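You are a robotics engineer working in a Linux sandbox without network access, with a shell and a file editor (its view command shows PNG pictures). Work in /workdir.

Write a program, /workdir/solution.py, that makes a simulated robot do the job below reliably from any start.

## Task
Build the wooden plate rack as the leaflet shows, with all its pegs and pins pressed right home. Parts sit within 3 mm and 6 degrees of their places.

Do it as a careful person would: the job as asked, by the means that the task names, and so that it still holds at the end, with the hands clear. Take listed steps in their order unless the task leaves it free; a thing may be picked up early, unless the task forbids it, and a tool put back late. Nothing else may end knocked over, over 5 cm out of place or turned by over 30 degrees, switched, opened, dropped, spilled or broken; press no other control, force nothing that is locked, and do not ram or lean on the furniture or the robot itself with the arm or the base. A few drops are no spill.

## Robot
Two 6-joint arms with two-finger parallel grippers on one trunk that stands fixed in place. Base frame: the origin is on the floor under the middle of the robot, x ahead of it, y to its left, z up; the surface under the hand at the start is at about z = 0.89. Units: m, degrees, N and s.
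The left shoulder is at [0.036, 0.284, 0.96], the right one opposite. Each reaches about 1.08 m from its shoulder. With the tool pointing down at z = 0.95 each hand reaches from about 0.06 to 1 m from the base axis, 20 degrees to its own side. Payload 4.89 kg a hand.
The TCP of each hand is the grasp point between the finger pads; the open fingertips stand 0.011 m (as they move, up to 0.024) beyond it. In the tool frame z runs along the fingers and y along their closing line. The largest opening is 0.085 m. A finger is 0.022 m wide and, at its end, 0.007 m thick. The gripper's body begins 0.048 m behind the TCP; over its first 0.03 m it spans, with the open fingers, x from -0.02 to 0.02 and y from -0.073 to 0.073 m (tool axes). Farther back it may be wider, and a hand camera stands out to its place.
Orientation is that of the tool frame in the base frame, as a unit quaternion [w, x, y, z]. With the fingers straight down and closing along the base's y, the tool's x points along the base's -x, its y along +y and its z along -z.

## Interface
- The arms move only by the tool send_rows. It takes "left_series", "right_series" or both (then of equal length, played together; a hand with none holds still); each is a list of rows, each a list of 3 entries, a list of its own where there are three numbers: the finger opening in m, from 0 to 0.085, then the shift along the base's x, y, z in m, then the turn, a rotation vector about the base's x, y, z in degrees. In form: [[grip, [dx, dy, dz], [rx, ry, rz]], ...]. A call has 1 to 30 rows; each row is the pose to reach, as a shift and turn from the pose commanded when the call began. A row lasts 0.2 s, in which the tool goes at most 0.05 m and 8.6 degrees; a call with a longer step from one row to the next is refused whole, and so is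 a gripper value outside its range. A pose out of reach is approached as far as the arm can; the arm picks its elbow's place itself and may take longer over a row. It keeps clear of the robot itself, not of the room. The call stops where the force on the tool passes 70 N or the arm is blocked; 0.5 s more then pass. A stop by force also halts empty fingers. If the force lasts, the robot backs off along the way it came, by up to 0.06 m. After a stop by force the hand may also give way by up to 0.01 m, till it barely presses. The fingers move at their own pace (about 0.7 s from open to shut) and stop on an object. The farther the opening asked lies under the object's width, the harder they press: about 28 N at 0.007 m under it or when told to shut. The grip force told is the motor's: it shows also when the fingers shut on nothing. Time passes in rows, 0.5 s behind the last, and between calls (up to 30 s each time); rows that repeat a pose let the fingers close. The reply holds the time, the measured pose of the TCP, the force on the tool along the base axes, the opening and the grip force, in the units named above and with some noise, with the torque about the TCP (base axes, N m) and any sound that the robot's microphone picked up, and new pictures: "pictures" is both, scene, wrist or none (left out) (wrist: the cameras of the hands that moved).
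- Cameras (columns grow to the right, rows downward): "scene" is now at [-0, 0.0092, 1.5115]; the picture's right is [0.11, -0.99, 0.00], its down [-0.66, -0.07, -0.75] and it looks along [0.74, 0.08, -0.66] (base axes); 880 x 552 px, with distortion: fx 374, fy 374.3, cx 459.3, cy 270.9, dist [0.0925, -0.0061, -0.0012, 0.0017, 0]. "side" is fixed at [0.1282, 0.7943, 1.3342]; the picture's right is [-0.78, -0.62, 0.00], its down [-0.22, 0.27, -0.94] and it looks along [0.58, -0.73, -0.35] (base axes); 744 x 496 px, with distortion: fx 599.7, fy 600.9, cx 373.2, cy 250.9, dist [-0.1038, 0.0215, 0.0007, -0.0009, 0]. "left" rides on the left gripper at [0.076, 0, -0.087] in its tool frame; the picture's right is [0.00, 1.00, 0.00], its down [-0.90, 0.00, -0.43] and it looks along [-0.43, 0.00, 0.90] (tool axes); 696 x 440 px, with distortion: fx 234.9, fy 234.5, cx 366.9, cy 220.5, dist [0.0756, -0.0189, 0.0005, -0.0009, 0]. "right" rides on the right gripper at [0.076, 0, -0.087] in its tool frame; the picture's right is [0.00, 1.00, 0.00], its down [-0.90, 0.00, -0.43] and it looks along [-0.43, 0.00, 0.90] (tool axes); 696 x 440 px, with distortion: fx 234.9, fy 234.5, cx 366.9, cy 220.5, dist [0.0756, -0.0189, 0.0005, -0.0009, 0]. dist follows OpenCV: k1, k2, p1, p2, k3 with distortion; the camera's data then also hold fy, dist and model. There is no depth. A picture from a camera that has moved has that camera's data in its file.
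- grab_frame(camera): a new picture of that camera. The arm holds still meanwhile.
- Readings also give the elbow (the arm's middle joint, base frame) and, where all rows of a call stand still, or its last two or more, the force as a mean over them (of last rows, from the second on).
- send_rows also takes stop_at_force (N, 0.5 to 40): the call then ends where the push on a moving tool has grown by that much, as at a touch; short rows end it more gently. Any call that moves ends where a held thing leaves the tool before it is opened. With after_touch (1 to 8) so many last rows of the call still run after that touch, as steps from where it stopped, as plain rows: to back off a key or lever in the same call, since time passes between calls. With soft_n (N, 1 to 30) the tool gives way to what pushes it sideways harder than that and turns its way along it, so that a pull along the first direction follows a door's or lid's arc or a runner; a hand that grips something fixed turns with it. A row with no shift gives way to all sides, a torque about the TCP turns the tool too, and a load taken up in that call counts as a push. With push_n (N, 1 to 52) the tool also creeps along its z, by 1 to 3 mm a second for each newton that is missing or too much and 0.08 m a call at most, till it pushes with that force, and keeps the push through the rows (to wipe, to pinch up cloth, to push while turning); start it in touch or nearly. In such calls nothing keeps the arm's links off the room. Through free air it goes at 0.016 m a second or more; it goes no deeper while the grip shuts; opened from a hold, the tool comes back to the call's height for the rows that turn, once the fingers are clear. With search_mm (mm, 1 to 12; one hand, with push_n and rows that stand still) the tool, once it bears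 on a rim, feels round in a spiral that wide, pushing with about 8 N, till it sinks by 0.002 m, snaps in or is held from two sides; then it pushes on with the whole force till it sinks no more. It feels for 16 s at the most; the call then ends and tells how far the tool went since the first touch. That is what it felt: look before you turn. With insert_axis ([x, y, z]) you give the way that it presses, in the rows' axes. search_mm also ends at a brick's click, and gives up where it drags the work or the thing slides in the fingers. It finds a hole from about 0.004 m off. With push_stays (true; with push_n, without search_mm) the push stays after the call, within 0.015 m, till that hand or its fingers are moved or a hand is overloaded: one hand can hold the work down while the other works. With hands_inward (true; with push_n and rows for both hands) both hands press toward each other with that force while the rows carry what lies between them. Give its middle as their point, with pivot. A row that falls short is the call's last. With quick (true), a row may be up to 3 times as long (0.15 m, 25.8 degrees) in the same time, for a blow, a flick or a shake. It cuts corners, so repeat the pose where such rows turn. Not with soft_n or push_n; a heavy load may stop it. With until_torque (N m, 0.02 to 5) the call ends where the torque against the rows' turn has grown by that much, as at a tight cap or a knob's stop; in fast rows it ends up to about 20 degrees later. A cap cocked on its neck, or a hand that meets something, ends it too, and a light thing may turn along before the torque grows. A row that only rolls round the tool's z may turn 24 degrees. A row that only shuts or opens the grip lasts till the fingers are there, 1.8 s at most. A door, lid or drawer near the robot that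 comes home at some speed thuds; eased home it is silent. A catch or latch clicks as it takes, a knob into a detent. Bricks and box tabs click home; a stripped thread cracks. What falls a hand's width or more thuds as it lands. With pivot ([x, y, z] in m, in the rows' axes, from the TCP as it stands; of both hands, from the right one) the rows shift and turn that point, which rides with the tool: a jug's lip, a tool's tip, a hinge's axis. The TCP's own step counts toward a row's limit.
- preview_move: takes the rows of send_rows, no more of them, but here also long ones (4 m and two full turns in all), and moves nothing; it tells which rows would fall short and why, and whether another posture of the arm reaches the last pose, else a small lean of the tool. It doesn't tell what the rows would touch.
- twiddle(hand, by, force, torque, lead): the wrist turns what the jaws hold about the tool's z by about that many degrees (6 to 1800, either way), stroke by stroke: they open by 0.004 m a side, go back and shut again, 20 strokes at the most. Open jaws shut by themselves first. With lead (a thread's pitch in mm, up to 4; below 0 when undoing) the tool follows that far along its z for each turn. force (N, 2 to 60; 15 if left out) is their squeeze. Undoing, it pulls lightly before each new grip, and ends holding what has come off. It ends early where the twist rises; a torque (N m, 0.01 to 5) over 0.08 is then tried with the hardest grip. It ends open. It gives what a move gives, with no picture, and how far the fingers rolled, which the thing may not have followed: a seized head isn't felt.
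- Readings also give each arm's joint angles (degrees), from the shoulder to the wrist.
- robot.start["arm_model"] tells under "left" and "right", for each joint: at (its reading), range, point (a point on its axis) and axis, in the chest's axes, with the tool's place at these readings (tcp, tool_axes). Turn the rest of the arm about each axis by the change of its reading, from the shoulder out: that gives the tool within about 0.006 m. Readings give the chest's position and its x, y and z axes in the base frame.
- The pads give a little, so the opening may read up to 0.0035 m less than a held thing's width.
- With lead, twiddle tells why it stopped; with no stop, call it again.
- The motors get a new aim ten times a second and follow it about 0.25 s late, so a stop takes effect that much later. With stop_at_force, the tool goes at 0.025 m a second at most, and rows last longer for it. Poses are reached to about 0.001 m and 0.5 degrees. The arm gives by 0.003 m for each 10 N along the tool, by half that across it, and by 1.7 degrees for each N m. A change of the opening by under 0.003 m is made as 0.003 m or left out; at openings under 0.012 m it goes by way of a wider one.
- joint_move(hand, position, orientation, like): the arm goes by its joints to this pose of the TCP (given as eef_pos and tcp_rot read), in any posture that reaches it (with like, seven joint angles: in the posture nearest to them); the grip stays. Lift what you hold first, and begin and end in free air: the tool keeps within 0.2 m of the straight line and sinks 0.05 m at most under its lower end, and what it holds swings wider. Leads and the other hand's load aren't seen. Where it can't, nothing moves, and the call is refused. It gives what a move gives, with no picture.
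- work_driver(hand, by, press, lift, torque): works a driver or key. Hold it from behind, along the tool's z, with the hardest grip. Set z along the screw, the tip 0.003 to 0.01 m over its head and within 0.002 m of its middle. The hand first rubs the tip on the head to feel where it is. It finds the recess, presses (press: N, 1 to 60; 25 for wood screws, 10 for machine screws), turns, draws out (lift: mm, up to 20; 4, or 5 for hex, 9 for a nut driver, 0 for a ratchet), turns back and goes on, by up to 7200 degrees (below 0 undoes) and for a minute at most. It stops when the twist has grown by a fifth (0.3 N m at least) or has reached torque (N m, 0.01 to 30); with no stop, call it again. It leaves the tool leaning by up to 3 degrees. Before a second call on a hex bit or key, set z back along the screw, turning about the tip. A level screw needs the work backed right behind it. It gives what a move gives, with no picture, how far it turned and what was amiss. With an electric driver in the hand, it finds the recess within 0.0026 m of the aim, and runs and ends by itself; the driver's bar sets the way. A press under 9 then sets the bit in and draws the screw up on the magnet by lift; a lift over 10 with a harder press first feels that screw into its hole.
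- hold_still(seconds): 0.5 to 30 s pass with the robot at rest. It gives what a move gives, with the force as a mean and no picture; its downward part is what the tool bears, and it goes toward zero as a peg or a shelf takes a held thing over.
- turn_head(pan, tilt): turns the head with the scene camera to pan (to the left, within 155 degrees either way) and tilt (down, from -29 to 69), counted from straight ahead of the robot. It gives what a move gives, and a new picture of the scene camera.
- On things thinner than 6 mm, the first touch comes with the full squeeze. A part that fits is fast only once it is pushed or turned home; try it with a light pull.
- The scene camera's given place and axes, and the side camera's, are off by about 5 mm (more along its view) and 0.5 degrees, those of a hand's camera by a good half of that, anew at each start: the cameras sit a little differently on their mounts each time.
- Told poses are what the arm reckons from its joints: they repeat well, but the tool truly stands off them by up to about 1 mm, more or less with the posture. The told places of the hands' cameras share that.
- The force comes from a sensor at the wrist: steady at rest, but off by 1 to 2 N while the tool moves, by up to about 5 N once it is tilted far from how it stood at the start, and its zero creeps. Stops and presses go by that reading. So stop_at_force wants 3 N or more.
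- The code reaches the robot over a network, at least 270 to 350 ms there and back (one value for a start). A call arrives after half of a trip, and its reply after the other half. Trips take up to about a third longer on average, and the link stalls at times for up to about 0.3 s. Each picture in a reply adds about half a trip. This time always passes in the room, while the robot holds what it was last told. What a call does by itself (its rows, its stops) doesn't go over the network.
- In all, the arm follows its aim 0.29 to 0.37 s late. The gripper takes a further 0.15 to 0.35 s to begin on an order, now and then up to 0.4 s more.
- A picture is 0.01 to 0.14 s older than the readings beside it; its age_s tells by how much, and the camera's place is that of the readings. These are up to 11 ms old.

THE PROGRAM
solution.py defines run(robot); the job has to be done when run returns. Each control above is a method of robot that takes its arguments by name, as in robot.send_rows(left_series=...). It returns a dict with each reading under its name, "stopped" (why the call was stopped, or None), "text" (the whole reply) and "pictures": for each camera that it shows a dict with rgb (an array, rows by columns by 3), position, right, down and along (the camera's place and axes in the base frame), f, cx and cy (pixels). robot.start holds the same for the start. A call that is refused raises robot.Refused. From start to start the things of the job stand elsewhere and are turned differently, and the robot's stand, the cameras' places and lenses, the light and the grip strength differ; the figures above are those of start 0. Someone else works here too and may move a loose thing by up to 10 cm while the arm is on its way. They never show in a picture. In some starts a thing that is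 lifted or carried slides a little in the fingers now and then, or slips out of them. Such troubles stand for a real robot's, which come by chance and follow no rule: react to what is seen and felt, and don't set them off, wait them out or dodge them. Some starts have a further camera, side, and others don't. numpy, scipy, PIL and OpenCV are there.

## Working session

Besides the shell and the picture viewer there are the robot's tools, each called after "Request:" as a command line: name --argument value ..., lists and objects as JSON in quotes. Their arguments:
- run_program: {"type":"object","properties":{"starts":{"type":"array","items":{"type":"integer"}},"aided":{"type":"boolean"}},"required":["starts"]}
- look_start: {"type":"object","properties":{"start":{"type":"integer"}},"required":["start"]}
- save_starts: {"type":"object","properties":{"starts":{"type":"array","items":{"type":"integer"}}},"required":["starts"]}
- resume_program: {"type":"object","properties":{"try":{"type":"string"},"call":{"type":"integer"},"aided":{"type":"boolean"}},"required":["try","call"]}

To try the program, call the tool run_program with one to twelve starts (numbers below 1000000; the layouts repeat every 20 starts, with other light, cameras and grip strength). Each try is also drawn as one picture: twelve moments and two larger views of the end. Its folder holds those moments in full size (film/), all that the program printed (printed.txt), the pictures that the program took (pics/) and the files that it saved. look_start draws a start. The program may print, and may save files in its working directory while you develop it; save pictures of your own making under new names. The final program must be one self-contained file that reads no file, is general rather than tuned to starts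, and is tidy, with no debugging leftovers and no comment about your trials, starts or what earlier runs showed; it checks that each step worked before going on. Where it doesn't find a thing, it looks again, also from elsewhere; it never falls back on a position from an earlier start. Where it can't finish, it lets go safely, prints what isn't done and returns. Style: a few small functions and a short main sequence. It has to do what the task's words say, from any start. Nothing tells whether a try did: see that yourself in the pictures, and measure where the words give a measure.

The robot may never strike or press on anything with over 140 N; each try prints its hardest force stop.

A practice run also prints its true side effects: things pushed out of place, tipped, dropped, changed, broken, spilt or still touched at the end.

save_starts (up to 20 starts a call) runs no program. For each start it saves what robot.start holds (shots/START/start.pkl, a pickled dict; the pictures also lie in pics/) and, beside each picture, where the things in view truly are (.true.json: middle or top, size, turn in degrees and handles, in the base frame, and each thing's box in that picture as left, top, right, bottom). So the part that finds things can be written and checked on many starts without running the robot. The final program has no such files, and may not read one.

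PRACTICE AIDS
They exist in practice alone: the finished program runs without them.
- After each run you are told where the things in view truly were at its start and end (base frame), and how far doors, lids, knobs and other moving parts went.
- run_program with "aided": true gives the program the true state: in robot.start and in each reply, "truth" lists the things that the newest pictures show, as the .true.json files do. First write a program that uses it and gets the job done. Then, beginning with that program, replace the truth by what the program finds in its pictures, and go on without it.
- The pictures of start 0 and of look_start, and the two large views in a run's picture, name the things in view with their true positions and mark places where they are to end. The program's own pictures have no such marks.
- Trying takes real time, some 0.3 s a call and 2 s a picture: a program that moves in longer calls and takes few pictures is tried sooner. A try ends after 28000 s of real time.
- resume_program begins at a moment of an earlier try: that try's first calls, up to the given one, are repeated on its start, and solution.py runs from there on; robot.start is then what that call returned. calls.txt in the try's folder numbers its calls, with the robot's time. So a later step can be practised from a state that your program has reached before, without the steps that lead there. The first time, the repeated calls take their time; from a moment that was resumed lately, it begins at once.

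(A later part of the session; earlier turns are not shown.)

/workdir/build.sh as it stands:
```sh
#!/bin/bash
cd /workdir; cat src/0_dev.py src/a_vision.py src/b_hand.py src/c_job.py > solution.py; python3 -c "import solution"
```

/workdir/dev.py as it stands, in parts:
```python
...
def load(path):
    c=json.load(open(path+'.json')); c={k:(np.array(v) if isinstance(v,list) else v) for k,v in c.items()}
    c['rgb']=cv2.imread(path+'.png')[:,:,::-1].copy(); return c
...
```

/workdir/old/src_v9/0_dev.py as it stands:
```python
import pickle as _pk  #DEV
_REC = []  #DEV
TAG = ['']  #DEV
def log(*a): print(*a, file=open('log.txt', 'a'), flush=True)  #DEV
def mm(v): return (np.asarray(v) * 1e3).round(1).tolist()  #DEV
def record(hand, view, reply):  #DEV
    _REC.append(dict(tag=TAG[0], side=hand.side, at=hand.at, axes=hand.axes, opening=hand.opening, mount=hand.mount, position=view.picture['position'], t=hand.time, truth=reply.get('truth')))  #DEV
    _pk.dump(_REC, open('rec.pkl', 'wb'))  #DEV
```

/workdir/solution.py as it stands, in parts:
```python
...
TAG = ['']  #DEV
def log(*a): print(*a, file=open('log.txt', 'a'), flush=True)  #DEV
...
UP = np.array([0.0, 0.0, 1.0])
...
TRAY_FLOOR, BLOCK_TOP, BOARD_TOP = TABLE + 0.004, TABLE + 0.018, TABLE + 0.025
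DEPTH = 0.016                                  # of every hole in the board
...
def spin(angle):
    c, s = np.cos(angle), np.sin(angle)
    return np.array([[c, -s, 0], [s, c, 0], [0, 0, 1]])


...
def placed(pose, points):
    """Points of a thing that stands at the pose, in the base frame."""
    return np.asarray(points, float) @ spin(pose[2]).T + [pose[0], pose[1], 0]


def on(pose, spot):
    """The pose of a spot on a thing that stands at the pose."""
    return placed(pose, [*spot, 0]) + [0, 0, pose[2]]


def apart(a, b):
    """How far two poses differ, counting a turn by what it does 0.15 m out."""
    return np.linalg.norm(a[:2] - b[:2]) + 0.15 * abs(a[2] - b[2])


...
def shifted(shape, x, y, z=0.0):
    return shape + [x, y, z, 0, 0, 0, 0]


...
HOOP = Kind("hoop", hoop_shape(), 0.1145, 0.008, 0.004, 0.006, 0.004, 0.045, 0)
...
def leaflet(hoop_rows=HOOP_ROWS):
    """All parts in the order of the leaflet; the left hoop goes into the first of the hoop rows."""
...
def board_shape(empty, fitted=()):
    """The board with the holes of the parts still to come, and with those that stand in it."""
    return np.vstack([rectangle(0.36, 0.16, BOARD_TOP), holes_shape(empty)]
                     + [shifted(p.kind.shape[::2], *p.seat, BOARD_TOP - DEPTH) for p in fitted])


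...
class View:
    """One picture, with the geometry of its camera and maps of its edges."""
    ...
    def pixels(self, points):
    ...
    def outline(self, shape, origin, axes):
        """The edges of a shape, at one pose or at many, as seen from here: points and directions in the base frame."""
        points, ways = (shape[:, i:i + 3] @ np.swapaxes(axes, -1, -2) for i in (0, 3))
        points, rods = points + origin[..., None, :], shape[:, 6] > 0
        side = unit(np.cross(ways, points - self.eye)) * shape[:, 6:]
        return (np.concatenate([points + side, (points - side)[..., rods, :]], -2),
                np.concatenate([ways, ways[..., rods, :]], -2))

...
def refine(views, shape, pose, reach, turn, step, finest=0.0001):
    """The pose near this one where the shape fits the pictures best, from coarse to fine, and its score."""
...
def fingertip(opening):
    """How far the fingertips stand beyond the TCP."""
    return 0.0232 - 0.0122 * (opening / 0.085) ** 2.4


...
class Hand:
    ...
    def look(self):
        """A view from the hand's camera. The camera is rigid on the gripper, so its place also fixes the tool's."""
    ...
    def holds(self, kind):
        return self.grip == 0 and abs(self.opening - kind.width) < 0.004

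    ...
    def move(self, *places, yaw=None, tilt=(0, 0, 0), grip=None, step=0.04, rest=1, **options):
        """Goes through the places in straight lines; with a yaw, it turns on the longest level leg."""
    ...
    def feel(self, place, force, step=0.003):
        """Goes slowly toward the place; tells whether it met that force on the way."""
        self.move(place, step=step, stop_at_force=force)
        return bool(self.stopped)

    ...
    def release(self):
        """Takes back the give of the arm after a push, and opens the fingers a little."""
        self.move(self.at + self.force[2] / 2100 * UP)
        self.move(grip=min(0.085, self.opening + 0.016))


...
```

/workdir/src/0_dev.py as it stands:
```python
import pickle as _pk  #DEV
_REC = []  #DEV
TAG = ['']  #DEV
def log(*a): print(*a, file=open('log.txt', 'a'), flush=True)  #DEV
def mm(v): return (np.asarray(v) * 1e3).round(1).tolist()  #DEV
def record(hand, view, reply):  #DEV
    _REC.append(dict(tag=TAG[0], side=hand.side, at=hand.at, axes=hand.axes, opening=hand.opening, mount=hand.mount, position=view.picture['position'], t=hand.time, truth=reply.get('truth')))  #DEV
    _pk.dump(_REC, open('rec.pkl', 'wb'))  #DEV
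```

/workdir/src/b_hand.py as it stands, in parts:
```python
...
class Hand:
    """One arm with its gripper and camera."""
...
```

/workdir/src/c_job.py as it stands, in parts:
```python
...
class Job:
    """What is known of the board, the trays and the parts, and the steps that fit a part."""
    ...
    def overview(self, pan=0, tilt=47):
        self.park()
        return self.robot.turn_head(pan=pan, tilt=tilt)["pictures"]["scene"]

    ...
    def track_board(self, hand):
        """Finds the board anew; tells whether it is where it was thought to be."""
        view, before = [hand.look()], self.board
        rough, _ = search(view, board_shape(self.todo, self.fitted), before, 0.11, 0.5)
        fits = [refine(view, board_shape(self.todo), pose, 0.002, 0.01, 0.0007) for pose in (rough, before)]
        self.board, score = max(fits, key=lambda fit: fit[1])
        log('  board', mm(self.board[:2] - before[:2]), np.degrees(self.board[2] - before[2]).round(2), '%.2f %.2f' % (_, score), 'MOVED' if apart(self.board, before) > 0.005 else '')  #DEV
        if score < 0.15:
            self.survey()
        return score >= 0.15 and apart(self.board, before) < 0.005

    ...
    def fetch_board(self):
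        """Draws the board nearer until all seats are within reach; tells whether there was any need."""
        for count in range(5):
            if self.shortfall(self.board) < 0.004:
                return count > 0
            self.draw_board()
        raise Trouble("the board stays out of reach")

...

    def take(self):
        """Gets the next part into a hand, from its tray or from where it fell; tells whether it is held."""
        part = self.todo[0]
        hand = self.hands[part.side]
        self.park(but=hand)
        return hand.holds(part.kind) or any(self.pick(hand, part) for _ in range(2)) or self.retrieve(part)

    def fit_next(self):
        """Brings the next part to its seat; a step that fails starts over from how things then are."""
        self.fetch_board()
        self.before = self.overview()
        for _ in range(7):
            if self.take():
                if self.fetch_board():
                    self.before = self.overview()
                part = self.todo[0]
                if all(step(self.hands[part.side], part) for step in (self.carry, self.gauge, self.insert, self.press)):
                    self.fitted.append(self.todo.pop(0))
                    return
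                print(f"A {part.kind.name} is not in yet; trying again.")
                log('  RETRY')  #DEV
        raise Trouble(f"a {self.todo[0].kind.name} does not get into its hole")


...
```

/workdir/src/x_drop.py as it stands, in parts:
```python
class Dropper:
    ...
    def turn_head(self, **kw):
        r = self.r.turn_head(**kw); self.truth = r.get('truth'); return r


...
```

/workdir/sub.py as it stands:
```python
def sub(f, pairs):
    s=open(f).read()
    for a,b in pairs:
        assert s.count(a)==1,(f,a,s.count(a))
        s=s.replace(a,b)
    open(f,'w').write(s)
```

```bash
cd /workdir && n=$(grep turn_head runs/028_start77/calls.txt | tail -4 | head -1 | cut -d' ' -f1); sed -n "$((n+15)),$((n+31))p" runs/028_start77/calls.txt; cat src/0_dev.py src/a_vision.py src/b_hand.py > solution.py; cat >> solution.py <<'E'


def run(robot):
    hand = Hand(robot, 'right')
    def show(tag):
        t = robot.grab_frame(camera='right')['truth']
        print(tag, mm(hand.at), hand.opening, hand.force, [(x['centre'], x.get('tilt')) for x in t if 'hoop' in x['name'] and x['centre'][0] < 0.4])
    show('resumed')
E
```

```text
387 773.8 s send_rows
388 774.1 s grab_frame
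389 776.4 s send_rows
390 777.5 s send_rows
391 778.8 s send_rows
392 780.1 s send_rows
393 783.0 s send_rows
394 784.4 s send_rows
395 786.1 s send_rows
396 787.6 s send_rows
397 789.5 s send_rows
398 791.8 s send_rows
399 793.8 s send_rows
400 798.5 s send_rows
401 799.8 s turn_head
402 803.9 s send_rows
403 804.3 s grab_frame
```

```bash
cd /workdir && cat >> solution.py <<'E'
    hand.grip = 0.0
    hand.move(hand.at + hand.force[2] / 2100 * UP); show('eased')
    hand.move(grip=hand.opening + 0.016); show('opened')
    home = np.array([0.3248, 0.135, BOARD_TOP - DEPTH + 0.1145 + fingertip(0)])
    hand.move([*hand.at[:2], home[2] + 0.022]); show('up')
    hand.move(home + 0.02 * UP, yaw=hand.yaw, grip=0, rest=4); show('closed')
    for dx in (0, 0.001, -0.001, 0.002, -0.002, 0.003):
        hand.move(home + [dx, 0, 0.02])
        hand.feel(home + [dx, 0, -0.008], 4, 0.004); show('touch %g' % dx)
        hand.move(home + [dx, 0, 0.03], step=0.01); show('lifted')
E
```

```text
(no output)
```

Request:
resume_program --try "028_start77" --call 393 --aided true

```text
start 77: the program ran to its end; ended at 830 s after 39 calls; force stops 0; side effects: none; picture: runs/030_start77/film.png
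truly, at the start (base frame, m): plate rack board middle [0.519, 0.173, 0.902], turned 1.0 degrees; steel hoop middle [0.649, 0.455, 0.952], turned 2.0 degrees; steel hoop middle [0.66, -0.195, 0.951], turned 0.0 degrees; steel spoon pot middle [0.648, -0.33, 0.941], turned -90.0 degrees; long peg middle [0.495, 0.516, 0.951], turned -88.0 degrees; long peg middle [0.497, 0.45, 0.951], turned -88.0 degrees; long peg middle [0.499, 0.384, 0.951], turned -88.0 degrees; long peg middle [0.572, 0.518, 0.951], turned -88.0 degrees; long peg middle [0.574, 0.452, 0.951], turned -88.0 degrees; long peg middle [0.576, 0.386, 0.951], turned -88.0 degrees; short peg middle [0.508, -0.134, 0.929], turned -90.0 degrees; short peg middle [0.508, -0.2, 0.929], turned -90.0 degrees; short peg middle [0.508, -0.266, 0.929], turned -90.0 degrees; short peg middle [0.585, -0.134, 0.929], turned -90.0 degrees; green-tipped pin middle [0.585, -0.2, 0.946], turned -90.0 degrees; green-tipped pin middle [0.585, -0.266, 0.946], turned -90.0 degrees
truly, at the end (base frame, m): plate rack board middle [0.487, 0.138, 0.902], turned 1.0 degrees; steel hoop middle [0.55, 0.14, 0.957], turned -179.0 degrees; steel hoop middle [0.324, 0.135, 0.957], turned -179.0 degrees; steel spoon pot middle [0.648, -0.33, 0.941], turned -90.0 degrees; long peg middle [0.362, 0.091, 0.956], turned -88.0 degrees; long peg middle [0.361, 0.181, 0.956], turned -88.0 degrees; long peg middle [0.4, 0.092, 0.956], turned -88.0 degrees; long peg middle [0.399, 0.182, 0.956], turned -89.0 degrees; long peg middle [0.439, 0.092, 0.956], turned -89.0 degrees; long peg middle [0.436, 0.182, 0.956], turned -89.0 degrees; short peg middle [0.476, 0.093, 0.934], turned -89.0 degrees; short peg middle [0.474, 0.183, 0.934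], turned -89.0 degrees; short peg middle [0.514, 0.094, 0.934], turned -89.0 degrees; short peg middle [0.513, 0.184, 0.934], turned -89.0 degrees; green-tipped pin middle [0.585, -0.2, 0.946], turned -90.0 degrees; green-tipped pin middle [0.585, -0.266, 0.946], turned -90.0 degrees
resumed [324.7, 135.2, 1009.5] 0.0076 [0.8, -0.3, 0.2] [([0.324, 0.135, 0.957], 0)]
eased [324.6, 135.2, 1009.5] 0.0076 [0.4, -0.4, 0.1] [([0.324, 0.135, 0.957], 0)]
opened [324.6, 135.1, 1009.5] 0.0241 [0.5, -0.2, 0.1] [([0.324, 0.135, 0.957], 0)]
up [324.7, 134.8, 1058.7] 0.0241 [0.4, -0.7, -0.5] [([0.324, 0.135, 0.957], 0)]
closed [324.5, 134.8, 1056.7] 0.0 [0.4, -0.2, 0.3] [([0.324, 0.135, 0.957], 0)]
touch 0 [324.6, 135.7, 1036.8] 0.0 [0.3, -0.5, 1.0] [([0.325, 0.135, 0.957], 0)]
lifted [324.7, 134.5, 1067.1] 0.0 [0.2, -0.5, -0.8] [([0.324, 0.135, 0.957], 0)]
touch 0.001 [326.2, 135.5, 1037.1] 0.0 [0.5, -0.8, 1.0] [([0.324, 0.135, 0.957], 0)]
lifted [325.1, 134.4, 1067.0] 0.0 [0.3, -1.1, 0.0] [([0.324, 0.135, 0.957], 0)]
touch -0.001 [324.4, 135.6, 1037.1] 0.0 [0.1, -0.5, 0.6] [([0.324, 0.135, 0.957], 0)]
lifted [323.1, 134.3, 1066.3] 0.0 [0.3, -0.4, -1.1] [([0.324, 0.135, 0.957], 0)]
touch 0.002 [326.5, 135.3, 1037.1] 0.0 [0.7, -0.3, 0.4] [([0.324, 0.135, 0.957], 0)]
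lifted [326.6, 134.6, 1066.8] 0.0 [0.1, -0.4, -0.1] [([0.324, 0.135, 0.957], 0)]
touch -0.002 [323.0, 135.6, 1036.9] 0.0 [0.3, 0.0, 0.4] [([0.324, 0.135, 0.957], 0)]
lifted [323.0, 134.1, 1066.6] 0.0 [0.5, -0.3, -0.8] [([0.324, 0.135, 0.957], 0)]
touch 0.003 [327.8, 135.3, 1037.0] 0.0 [0.2, -1.0, 0.6] [([0.324, 0.135, 0.956], 0)]
lifted [327.5, 135.1, 1066.7] 0.0 [0.7, -0.1, -0.6] [([0.324, 0.135, 0.957], 0)]
```

```bash
cd /workdir && cat src/0_dev.py src/a_vision.py src/b_hand.py > solution.py; cat >> solution.py <<'E'


def run(robot):
    hand = Hand(robot, 'right')
    t = robot.grab_frame(camera='right')['truth'] + robot.turn_head(pan=0, tilt=47)['truth']
    print(mm(hand.at), hand.opening, hand.force, [(x['centre'], x.get('tilt')) for x in t if 'hoop' in x['name'] and x['centre'][0] < 0.4])
E
```

```text
(no output)
```

Request:
resume_program --try "028_start77" --call 398 --aided true

```text
start 77: the program ran to its end; ended at 794 s after 2 calls; force stops 0; side effects: pr hoop1 is still touched; picture: runs/031_start77/film.png
truly, at the start (base frame, m): plate rack board middle [0.519, 0.173, 0.902], turned 1.0 degrees; steel hoop middle [0.649, 0.455, 0.952], turned 2.0 degrees; steel hoop middle [0.66, -0.195, 0.951], turned 0.0 degrees; steel spoon pot middle [0.648, -0.33, 0.941], turned -90.0 degrees; long peg middle [0.495, 0.516, 0.951], turned -88.0 degrees; long peg middle [0.497, 0.45, 0.951], turned -88.0 degrees; long peg middle [0.499, 0.384, 0.951], turned -88.0 degrees; long peg middle [0.572, 0.518, 0.951], turned -88.0 degrees; long peg middle [0.574, 0.452, 0.951], turned -88.0 degrees; long peg middle [0.576, 0.386, 0.951], turned -88.0 degrees; short peg middle [0.508, -0.134, 0.929], turned -90.0 degrees;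 short peg middle [0.508, -0.2, 0.929], turned -90.0 degrees; short peg middle [0.508, -0.266, 0.929], turned -90.0 degrees; short peg middle [0.585, -0.134, 0.929], turned -90.0 degrees; green-tipped pin middle [0.585, -0.2, 0.946], turned -90.0 degrees; green-tipped pin middle [0.585, -0.266, 0.946], turned -90.0 degrees
truly, at the end (base frame, m): plate rack board middle [0.487, 0.138, 0.902], turned 1.0 degrees; steel hoop middle [0.55, 0.14, 0.957], turned -179.0 degrees; steel hoop middle [0.327, 0.135, 0.956], turned -179.0 degrees; steel spoon pot middle [0.648, -0.33, 0.941], turned -90.0 degrees; long peg middle [0.362, 0.091, 0.956], turned -88.0 degrees; long peg middle [0.361, 0.181, 0.956], turned -88.0 degrees; long peg middle [0.4, 0.092, 0.956], turned -88.0 degrees; long peg middle [0.399, 0.181, 0.956], turned -89.0 degrees; long peg middle [0.439, 0.092, 0.956], turned -89.0 degrees; long peg middle [0.436, 0.182, 0.956], turned -89.0 degrees; short peg middle [0.476, 0.093, 0.934], turned -89.0 degrees; short peg middle [0.474, 0.183, 0.934], turned -89.0 degrees; short peg middle [0.514, 0.094, 0.934], turned -89.0 degrees; short peg middle [0.513, 0.184, 0.934], turned -89.0 degrees; green-tipped pin middle [0.585, -0.2, 0.946], turned -90.0 degrees; green-tipped pin middle [0.585, -0.266, 0.946], turned -90.0 degrees
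[326.2, 134.1, 1037.0] 0.0 [0.4, -0.3, 1.3] [([0.327, 0.135, 0.956], 3), ([0.327, 0.135, 0.956], 3)]
```

```bash
cd /workdir && python3 - <<'E'
from sub import sub
sub('src/c_job.py', [
('''    def take(self):
''','''    def straighten(self, hand, part):
        """Rights a hoop, which can lean in its holes, by shutting the fingers on it; tells whether it is there."""
        if part.kind is not HOOP:
            return True
        hand.move(grip=HOOP.width + 0.018)
        if not hand.feel(placed(self.board, [*part.seat, BOARD_TOP - DEPTH + HOOP.height - HOOP.bite]), 5, 0.005):
            hand.move(grip=0.0)
        there = hand.holds(HOOP)
        log('  straighten', there, hand.opening, hand.force)  #DEV
        hand.release()
        return there

    def take(self):
'''),
('''        self.fetch_board()
        self.before = self.overview()
        for _ in range(7):
''','''        steps = self.carry, self.gauge, self.insert, self.press, self.straighten
        self.fetch_board()
        self.before = self.overview()
        for _ in range(7):
'''),
("for step in (self.carry, self.gauge, self.insert, self.press)):","for step in steps):"),
])
E
./build.sh; cat >> solution.py <<'E'


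def run(robot):
    job = Job(robot); job.board = np.array([0.4866, 0.1381, np.radians(1.1)])
    hand = job.hands['right']; hand.grip = 0.0
    def show(tag):
        t = robot.grab_frame(camera='right')['truth']
        print(tag, mm(hand.at), hand.opening, hand.force, [(x['centre'], x.get('tilt')) for x in t if 'hoop' in x['name'] and x['centre'][0] < 0.4])
    show('start'); hand.move(hand.at + 0.03 * UP, step=0.01)
    for du in (0, 0.0015, -0.0015):
        part = leaflet()[11]; part = part._replace(seat=(part.seat[0] + du, 0))
        print(job.straighten(hand, part)); show('straightened')
        hand.move(hand.at + 0.057 * UP); show('up')
E
```

```text
(no output)
```

Request:
resume_program --try "028_start77" --call 398 --aided true

```text
start 77: the program ran to its end; ended at 833 s after 26 calls; force stops 0; side effects: none; picture: runs/032_start77/film.png
truly, at the start (base frame, m): plate rack board middle [0.519, 0.173, 0.902], turned 1.0 degrees; steel hoop middle [0.649, 0.455, 0.952], turned 2.0 degrees; steel hoop middle [0.66, -0.195, 0.951], turned 0.0 degrees; steel spoon pot middle [0.648, -0.33, 0.941], turned -90.0 degrees; long peg middle [0.495, 0.516, 0.951], turned -88.0 degrees; long peg middle [0.497, 0.45, 0.951], turned -88.0 degrees; long peg middle [0.499, 0.384, 0.951], turned -88.0 degrees; long peg middle [0.572, 0.518, 0.951], turned -88.0 degrees; long peg middle [0.574, 0.452, 0.951], turned -88.0 degrees; long peg middle [0.576, 0.386, 0.951], turned -88.0 degrees; short peg middle [0.508, -0.134, 0.929], turned -90.0 degrees; short peg middle [0.508, -0.2, 0.929], turned -90.0 degrees; short peg middle [0.508, -0.266, 0.929], turned -90.0 degrees; short peg middle [0.585, -0.134, 0.929], turned -90.0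 degrees; green-tipped pin middle [0.585, -0.2, 0.946], turned -90.0 degrees; green-tipped pin middle [0.585, -0.266, 0.946], turned -90.0 degrees
truly, at the end (base frame, m): plate rack board middle [0.487, 0.138, 0.902], turned 1.0 degrees; steel hoop middle [0.55, 0.14, 0.957], turned -179.0 degrees; steel hoop middle [0.325, 0.135, 0.957], turned -179.0 degrees; steel spoon pot middle [0.648, -0.33, 0.941], turned -90.0 degrees; long peg middle [0.362, 0.091, 0.956], turned -88.0 degrees; long peg middle [0.361, 0.181, 0.956], turned -88.0 degrees; long peg middle [0.4, 0.092, 0.956], turned -88.0 degrees; long peg middle [0.399, 0.182, 0.956], turned -89.0 degrees; long peg middle [0.439, 0.092, 0.956], turned -89.0 degrees; long peg middle [0.436, 0.182, 0.956], turned -89.0 degrees; short peg middle [0.476, 0.093, 0.934], turned -89.0 degrees; short peg middle [0.474, 0.183, 0.934], turned -89.0 degrees; short peg middle [0.514, 0.094, 0.934], turned -89.0 degrees; short peg middle [0.513, 0.184, 0.934], turned -89.0 degrees; green-tipped pin middle [0.585, -0.2, 0.946], turned -90.0 degrees; green-tipped pin middle [0.585, -0.266, 0.946], turned -90.0 degrees
start [326.2, 134.1, 1037.0] 0.0 [0.4, -0.3, 1.3] [([0.327, 0.135, 0.956], 3)]
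True
straightened [325.0, 135.4, 1009.7] 0.0241 [0.6, -0.4, 0.0] [([0.327, 0.135, 0.957], 2)]
up [324.3, 135.4, 1066.4] 0.0241 [0.3, -0.6, -0.1] [([0.327, 0.135, 0.957], 2)]
True
straightened [326.5, 134.7, 1009.6] 0.0241 [0.1, -0.6, 0.2] [([0.325, 0.135, 0.957], 0)]
up [326.3, 134.6, 1066.7] 0.0241 [0.5, -0.8, -0.7] [([0.325, 0.135, 0.957], 0)]
True
straightened [323.2, 134.6, 1009.5] 0.0241 [0.2, -0.5, 0.2] [([0.325, 0.135, 0.957], 0)]
up [323.2, 135.0, 1067.0] 0.0241 [0.4, -0.1, -0.4] [([0.325, 0.135, 0.957], 0)]
```

```bash
cd /workdir && python3 - <<'E'
import re
s=open('src/c_job.py').read()
a=s.index('    def straighten'); b=s.index('    def take(self)')
s=s[:a]+'''    def straighten(self, hand, part):
        """A hoop can lean in its holes: while its top is seen off the middle, the fingers shut on it and right it."""
        seat, above = on(self.board, part.seat), hand.at
        top = shifted(HOOP.shape[HOOP.shape[:, 2] > 0.08], 0, 0, BOARD_TOP - DEPTH)
        for _ in range(4):
            hand.move(above, grip=HOOP.width + 0.02)
            TAG[0] = 'lean'  #DEV
            pose, seen = refine([hand.look()], top, seat, (0.007, 0), 0, 0.001)
            log('  lean', mm((pose - seat) @ spin(seat[2]))[:2], '%.2f' % seen)  #DEV
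            if apart(pose, seat) < 0.003:
                return
            if not hand.feel([*seat[:2], BOARD_TOP - DEPTH + HOOP.height - HOOP.bite], 5, 0.005):
                hand.move(grip=0.0)
            hand.release()

'''+s[b:]
open('src/c_job.py','w').write(s)
from sub import sub
sub('src/c_job.py', [
("        steps = self.carry, self.gauge, self.insert, self.press, self.straighten\n",""),
('''                part = self.todo[0]
                if all(step(self.hands[part.side], part) for step in steps):
                    self.fitted.append(self.todo.pop(0))
''','''                part, hand = self.todo[0], self.hands[self.todo[0].side]
                if all(step(hand, part) for step in (self.carry, self.gauge, self.insert, self.press)):
                    self.fitted.append(self.todo.pop(0))
                    if part.kind is HOOP:
                        self.straighten(hand, part)
'''),
])
E
grep calib runs/028_start77/log.txt | sed -n 1p
./build.sh; cat >> solution.py <<'E'


def run(robot):
    job = Job(robot); job.board = np.array([0.4866, 0.1381, np.radians(1.1)])
    hand = job.hands['right']; hand.grip = 0.0
    L = [l for l in open('/workdir/runs/028_start77/log.txt') if l.startswith('calib')] if 0 else 0
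    hand.mount = MOUNT
    def show(tag):
        t = robot.grab_frame(camera='right')['truth']
        print(tag, mm(hand.at), hand.opening, hand.force, [(x['centre'], x.get('tilt')) for x in t if 'hoop' in x['name'] and x['centre'][0] < 0.4])
    show('start'); hand.move(hand.at + 0.03 * UP, step=0.01)
    part = leaflet()[11]; above = hand.at
    job.straighten(hand, part); show('straightened')
    for way in (-1, 1, -1, 1, -1):
        hand.move(above, grip=0.028)
        hand.feel([0.3247 + way * 0.006, 0.135, 1.0095], 5, 0.005); hand.move(grip=0.0); hand.release(); hand.move(above)
        show('leant')
        job.straighten(hand, part); show('straightened')
    print(open('log.txt').read())
E
python3 - <<'E'
import pickle
r=pickle.load(open('/workdir/runs/028_start77/rec.pkl','rb')); m=[x['mount'] for x in r if x['side']=='right'][-1]
open('/workdir/solution.py','a').write('\nMOUNT = np.array(%s)\n'%m.tolist())
E
```

```text
calib [15, 14, 16, 16] [1.7, 1.2, -5.6] [-0.04  0.05 -0.  ] [521.3, 172.4] 1.48 [0.07 0.17]
```

Request:
resume_program --try "028_start77" --call 398 --aided true

```text
start 77: the program ran to its end; ended at 1097 s after 177 calls; force stops 0; side effects: none; picture: runs/033_start77/film.png
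truly, at the start (base frame, m): plate rack board middle [0.519, 0.173, 0.902], turned 1.0 degrees; steel hoop middle [0.649, 0.455, 0.952], turned 2.0 degrees; steel hoop middle [0.66, -0.195, 0.951], turned 0.0 degrees; steel spoon pot middle [0.648, -0.33, 0.941], turned -90.0 degrees; long peg middle [0.495, 0.516, 0.951], turned -88.0 degrees; long peg middle [0.497, 0.45, 0.951], turned -88.0 degrees; long peg middle [0.499, 0.384, 0.951], turned -88.0 degrees; long peg middle [0.572, 0.518, 0.951], turned -88.0 degrees; long peg middle [0.574, 0.452, 0.951], turned -88.0 degrees; long peg middle [0.576, 0.386, 0.951], turned -88.0 degrees; short peg middle [0.508, -0.134, 0.929], turned -90.0 degrees; short peg middle [0.508, -0.2, 0.929], turned -90.0 degrees; short peg middle [0.508, -0.266, 0.929], turned -90.0 degrees; short peg middle [0.585, -0.134, 0.929], turned -90.0 degrees; green-tipped pin middle [0.585, -0.2, 0.946], turned -90.0 degrees; green-tipped pin middle [0.585, -0.266, 0.946], turned -90.0 degrees
truly, at the end (base frame, m): plate rack board middle [0.486, 0.138, 0.902], turned 1.0 degrees; steel hoop middle [0.55, 0.14, 0.957], turned -179.0 degrees; steel hoop middle [0.325, 0.135, 0.957], turned -179.0 degrees; steel spoon pot middle [0.648, -0.33, 0.941], turned -90.0 degrees; long peg middle [0.362, 0.091, 0.956], turned -88.0 degrees; long peg middle [0.361, 0.181, 0.956], turned -88.0 degrees; long peg middle [0.4, 0.092, 0.956], turned -88.0 degrees; long peg middle [0.399, 0.182, 0.956], turned -89.0 degrees; long peg middle [0.438, 0.092, 0.956], turned -89.0 degrees; long peg middle [0.437, 0.182, 0.956], turned -89.0 degrees; short peg middle [0.476, 0.093, 0.934], turned -89.0 degrees; short peg middle [0.475, 0.183, 0.934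], turned -89.0 degrees; short peg middle [0.514, 0.094, 0.934], turned -89.0 degrees; short peg middle [0.513, 0.184, 0.934], turned -89.0 degrees; green-tipped pin middle [0.585, -0.2, 0.946], turned -90.0 degrees; green-tipped pin middle [0.585, -0.266, 0.946], turned -90.0 degrees
start [326.2, 134.1, 1037.0] 0.0 [0.4, -0.3, 1.3] [([0.327, 0.135, 0.956], 3)]
straightened [325.2, 135.0, 1009.3] 0.0241 [0.5, -0.3, 0.2] [([0.325, 0.135, 0.957], 0)]
leant [326.3, 133.3, 1067.3] 0.0241 [0.3, -0.2, -0.2] [([0.325, 0.135, 0.957], 0)]
straightened [326.0, 133.3, 1067.0] 0.0281 [0.7, 0.0, -0.3] [([0.322, 0.135, 0.957], 3)]
leant [325.7, 133.2, 1067.4] 0.0241 [1.0, -0.3, 0.0] [([0.327, 0.135, 0.957], 2)]
straightened [324.4, 135.4, 1009.5] 0.0241 [0.8, -0.6, 0.3] [([0.325, 0.135, 0.957], 0)]
leant [325.9, 133.8, 1067.0] 0.0241 [0.3, -0.1, -0.7] [([0.325, 0.135, 0.957], 0)]
straightened [325.5, 134.8, 1009.6] 0.0241 [0.7, -0.8, -0.1] [([0.325, 0.135, 0.957], 0)]
leant [326.3, 133.6, 1067.3] 0.0241 [0.9, 0.1, -0.5] [([0.327, 0.135, 0.957], 2)]
straightened [324.1, 134.6, 1009.2] 0.0241 [0.4, -0.4, -0.1] [([0.323, 0.135, 0.957], 2)]
leant [326.2, 133.4, 1065.8] 0.0241 [0.7, -0.5, 0.0] [([0.325, 0.135, 0.957], 0)]
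straightened [325.0, 135.2, 1009.0] 0.0241 [0.7, -0.7, 0.0] [([0.325, 0.135, 0.957], 0)]
  lean [7.6, -1.9] 0.51
  lean [2.9, -1.6] 0.57
  lean [2.9, -1.2] 0.55
  lean [2.8, -1.9] 0.56
  lean [3.1, -1.9] 0.56
  lean [3.1, -1.7] 0.56
  lean [-2.2, -1.9] 0.49
  lean [6.8, -1.9] 0.49
  lean [2.8, -1.9] 0.57
  lean [2.8, -1.9] 0.57
  lean [2.9, -1.9] 0.57
  lean [3.0, -1.9] 0.56
  lean [2.8, -1.9] 0.56
  lean [2.9, -1.9] 0.56
  lean [3.0, -1.9] 0.57
  lean [6.5, -1.9] 0.53
  lean [2.8, -1.9] 0.56
  lean [2.4, -1.9] 0.56
  lean [2.7, -1.9] 0.58
  lean [2.9, -1.9] 0.56
  lean [3.0, -1.9] 0.56
  lean [2.7, -1.7] 0.56
  lean [3.0, -1.9] 0.57
```

```bash
cd /workdir && grep calib runs/024_start1/log.txt runs/025_start1/log.txt runs/024_start6/log.txt runs/025_start6/log.txt | cut -c1-120; tail -1 solution.py; ls runs/033_start77/pics | head -8 | tr '\n' ' '; python3 - <<'E'
import numpy as np,cv2,glob,solution as S
from dev import load
f=sorted(glob.glob('runs/033_start77/pics/*_right.png'))[4]; print(f)
v=S.View(load(f[:-4]),S.MOUNT); im=cv2.resize(v.picture['rgb'],None,fx=3,fy=3,interpolation=cv2.INTER_CUBIC)
b=np.array([0.4866,0.1381,np.radians(1.1)]); P=S.leaflet()
sh=np.vstack([S.board_shape(P[10:],P[:10]),S.shifted(S.HOOP.shape,-0.162,0,0.899)])
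p,w=v.outline(sh,b*[1,1,0],S.spin(b[2]))
for x,y in zip(*v.pixels(p)): cv2.circle(im,(int(3*x+1),int(3*y+1)),1,(255,0,0),-1)
cv2.imwrite('/tmp/v.png',im[200:1000,600:1600,::-1])
E
```

```text
runs/024_start1/log.txt:calib [15, 15, 16, 15] [-3.1, -1.8, 3.8] [ 0.   -0.37 -0.2 ] [503.8, 94.2] -16.09 [0.07 0.17]
runs/024_start1/log.txt:calib [16, 14, 16, 15] [0.8, 3.0, 5.3] [0.18 0.   0.04] [505.3, 94.7] -16.19 [0.06 0.16]
runs/025_start1/log.txt:calib [15, 15, 16, 15] [-2.5, -1.5, 3.8] [-0.04 -0.24 -0.35] [503.8, 94.2] -16.27 [0.09 0.19]
runs/025_start1/log.txt:calib [16, 14, 16, 15] [0.9, 3.5, 5.3] [0.05 0.01 0.06] [505.2, 94.9] -16.17 [0.06 0.13]
runs/024_start6/log.txt:calib [16, 14, 16, 15] [0.3, 1.6, 2.0] [ 0.05 -0.19 -0.06] [615.2, 157.8] 7.98 [0.07 0.2 ]
runs/024_start6/log.txt:calib [16, 14, 16, 15] [-1.9, -0.3, 1.0] [-0.08 -0.05  0.08] [615.2, 160.0] 7.99 [0.07 0.15]
runs/025_start6/log.txt:calib [16, 14, 16, 16] [0.9, 1.4, 2.0] [ 0.1  -0.05 -0.25] [615.4, 157.7] 7.75 [0.09 0.16]
runs/025_start6/log.txt:calib [16, 14, 16, 15] [-2.2, -0.8, 1.0] [ 0.04 -0.1   0.05] [615.1, 160.0] 7.98 [0.07 0.14]
MOUNT = np.array([0.0017428482696240585, 0.0011980589788151662, -0.005616906968383813, -0.0006301875603504981, 0.0008760860295273879, -3.3240736377955995e-05])
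451_right.json 451_right.png 454_right.json 454_right.png 460_right.json 460_right.png 466_right.json 466_right.png runs/033_start77/pics/472_right.png
```

View /tmp/v.png

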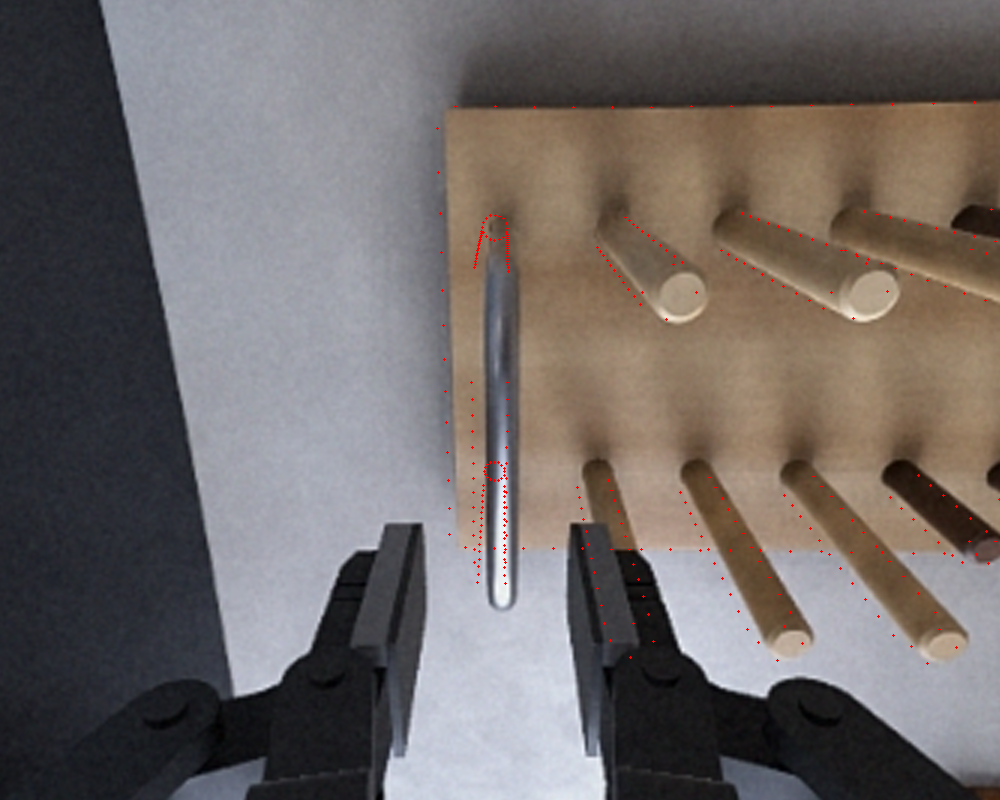

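```bash
cd /workdir && sed -i 's/job.board = np.array(\[0.4866, 0.1381/job.board = np.array([0.4892, 0.1381/; s/\[0.3247 + way \* 0.006/[0.3273 + way * 0.006/; s/for way in (-1, 1, -1, 1, -1):/for way in (-1, 1) * 4:/; s/job.straighten(hand, part); show(.straightened.)$/job.straighten(hand, part); robot.hold_still(seconds=8); show("straightened")/' solution.py && sed -i 's/print(tag, mm(hand.at), hand.opening, hand.force, /print(tag, /' solution.py && tail -16 solution.py | cut -c1-150
```

```text
    L = [l for l in open('/workdir/runs/028_start77/log.txt') if l.startswith('calib')] if 0 else 0
    hand.mount = MOUNT
    def show(tag):
        t = robot.grab_frame(camera='right')['truth']
        print(tag, [(x['centre'], x.get('tilt')) for x in t if 'hoop' in x['name'] and x['centre'][0] < 0.4])
    show('start'); hand.move(hand.at + 0.03 * UP, step=0.01)
    part = leaflet()[11]; above = hand.at
    job.straighten(hand, part); robot.hold_still(seconds=8); show("straightened")
    for way in (-1, 1) * 4:
        hand.move(above, grip=0.028)
        hand.feel([0.3273 + way * 0.006, 0.135, 1.0095], 5, 0.005); hand.move(grip=0.0); hand.release(); hand.move(above)
        show('leant')
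        job.straighten(hand, part); robot.hold_still(seconds=8); show("straightened")
    print(open('log.txt').read())

MOUNT = np.array([0.0017428482696240585, 0.0011980589788151662, -0.005616906968383813, -0.0006301875603504981, 0.0008760860295273879, -3.3240736377955
```

Request:
resume_program --try "028_start77" --call 398 --aided true

```text
start 77: the program ran to its end; ended at 1092 s after 148 calls; force stops 0; side effects: none; picture: runs/034_start77/film.png
truly, at the start (base frame, m): plate rack board middle [0.519, 0.173, 0.902], turned 1.0 degrees; steel hoop middle [0.649, 0.455, 0.952], turned 2.0 degrees; steel hoop middle [0.66, -0.195, 0.951], turned 0.0 degrees; steel spoon pot middle [0.648, -0.33, 0.941], turned -90.0 degrees; long peg middle [0.495, 0.516, 0.951], turned -88.0 degrees; long peg middle [0.497, 0.45, 0.951], turned -88.0 degrees; long peg middle [0.499, 0.384, 0.951], turned -88.0 degrees; long peg middle [0.572, 0.518, 0.951], turned -88.0 degrees; long peg middle [0.574, 0.452, 0.951], turned -88.0 degrees; long peg middle [0.576, 0.386, 0.951], turned -88.0 degrees; short peg middle [0.508, -0.134, 0.929], turned -90.0 degrees; short peg middle [0.508, -0.2, 0.929], turned -90.0 degrees; short peg middle [0.508, -0.266, 0.929], turned -90.0 degrees; short peg middle [0.585, -0.134, 0.929], turned -90.0 degrees; green-tipped pin middle [0.585, -0.2, 0.946], turned -90.0 degrees; green-tipped pin middle [0.585, -0.266, 0.946], turned -90.0 degrees
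truly, at the end (base frame, m): plate rack board middle [0.487, 0.138, 0.902], turned 1.0 degrees; steel hoop middle [0.55, 0.14, 0.957], turned -179.0 degrees; steel hoop middle [0.324, 0.135, 0.957], turned -179.0 degrees; steel spoon pot middle [0.648, -0.33, 0.941], turned -90.0 degrees; long peg middle [0.362, 0.091, 0.956], turned -88.0 degrees; long peg middle [0.361, 0.181, 0.956], turned -88.0 degrees; long peg middle [0.4, 0.092, 0.956], turned -88.0 degrees; long peg middle [0.399, 0.182, 0.956], turned -89.0 degrees; long peg middle [0.439, 0.092, 0.956], turned -89.0 degrees; long peg middle [0.437, 0.182, 0.956], turned -89.0 degrees; short peg middle [0.476, 0.093, 0.934], turned -89.0 degrees; short peg middle [0.475, 0.183, 0.934], turned -89.0 degrees; short peg middle [0.514, 0.094, 0.934], turned -89.0 degrees; short peg middle [0.513, 0.184, 0.934], turned -89.0 degrees; green-tipped pin middle [0.585, -0.2, 0.946], turned -90.0 degrees; green-tipped pin middle [0.585, -0.266, 0.946], turned -90.0 degrees
start [([0.327, 0.135, 0.956], 3)]
straightened [([0.324, 0.135, 0.957], 0)]
leant [([0.322, 0.135, 0.957], 3)]
straightened [([0.325, 0.135, 0.957], 0)]
leant [([0.327, 0.135, 0.957], 3)]
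straightened [([0.324, 0.135, 0.957], 0)]
leant [([0.322, 0.135, 0.957], 3)]
straightened [([0.325, 0.135, 0.957], 0)]
leant [([0.327, 0.135, 0.957], 3)]
straightened [([0.324, 0.135, 0.957], 0)]
leant [([0.322, 0.135, 0.957], 3)]
straightened [([0.325, 0.135, 0.957], 0)]
leant [([0.327, 0.135, 0.957], 3)]
straightened [([0.324, 0.135, 0.957], 0)]
leant [([0.322, 0.135, 0.957], 3)]
straightened [([0.325, 0.135, 0.957], 0)]
leant [([0.327, 0.135, 0.957], 3)]
straightened [([0.324, 0.135, 0.957], 0)]
  lean [5.1, -1.9] 0.51
  lean [-0.1, -1.9] 0.56
  lean [-4.7, -1.9] 0.49
  lean [0.4, -1.9] 0.56
  lean [5.6, -1.9] 0.49
  lean [-0.3, -1.9] 0.56
  lean [-4.5, -1.9] 0.49
  lean [0.2, -1.9] 0.56
  lean [5.4, -1.9] 0.50
  lean [-0.3, -1.8] 0.56
  lean [-5.1, -1.8] 0.49
  lean [0.3, -1.9] 0.57
  lean [5.6, -1.9] 0.48
  lean [-0.2, -1.9] 0.56
  lean [-5.2, -1.9] 0.49
  lean [0.3, -1.9] 0.57
  lean [5.4, -1.9] 0.50
  lean [-0.2, -1.9] 0.56
```

```bash
cd /workdir && python3 - <<'E'
from sub import sub
sub('src/c_job.py', [
("            if apart(pose, seat) < 0.003:\n","            if abs((pose - seat) @ spin(seat[2])[:, 0]) < 0.003:\n"),
("return score >= 0.15 and apart(self.board, before) < 0.005","return score >= 0.15 and apart(self.board, before) < 0.008"),
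])
E
./build.sh
```

```text
(no output)
```

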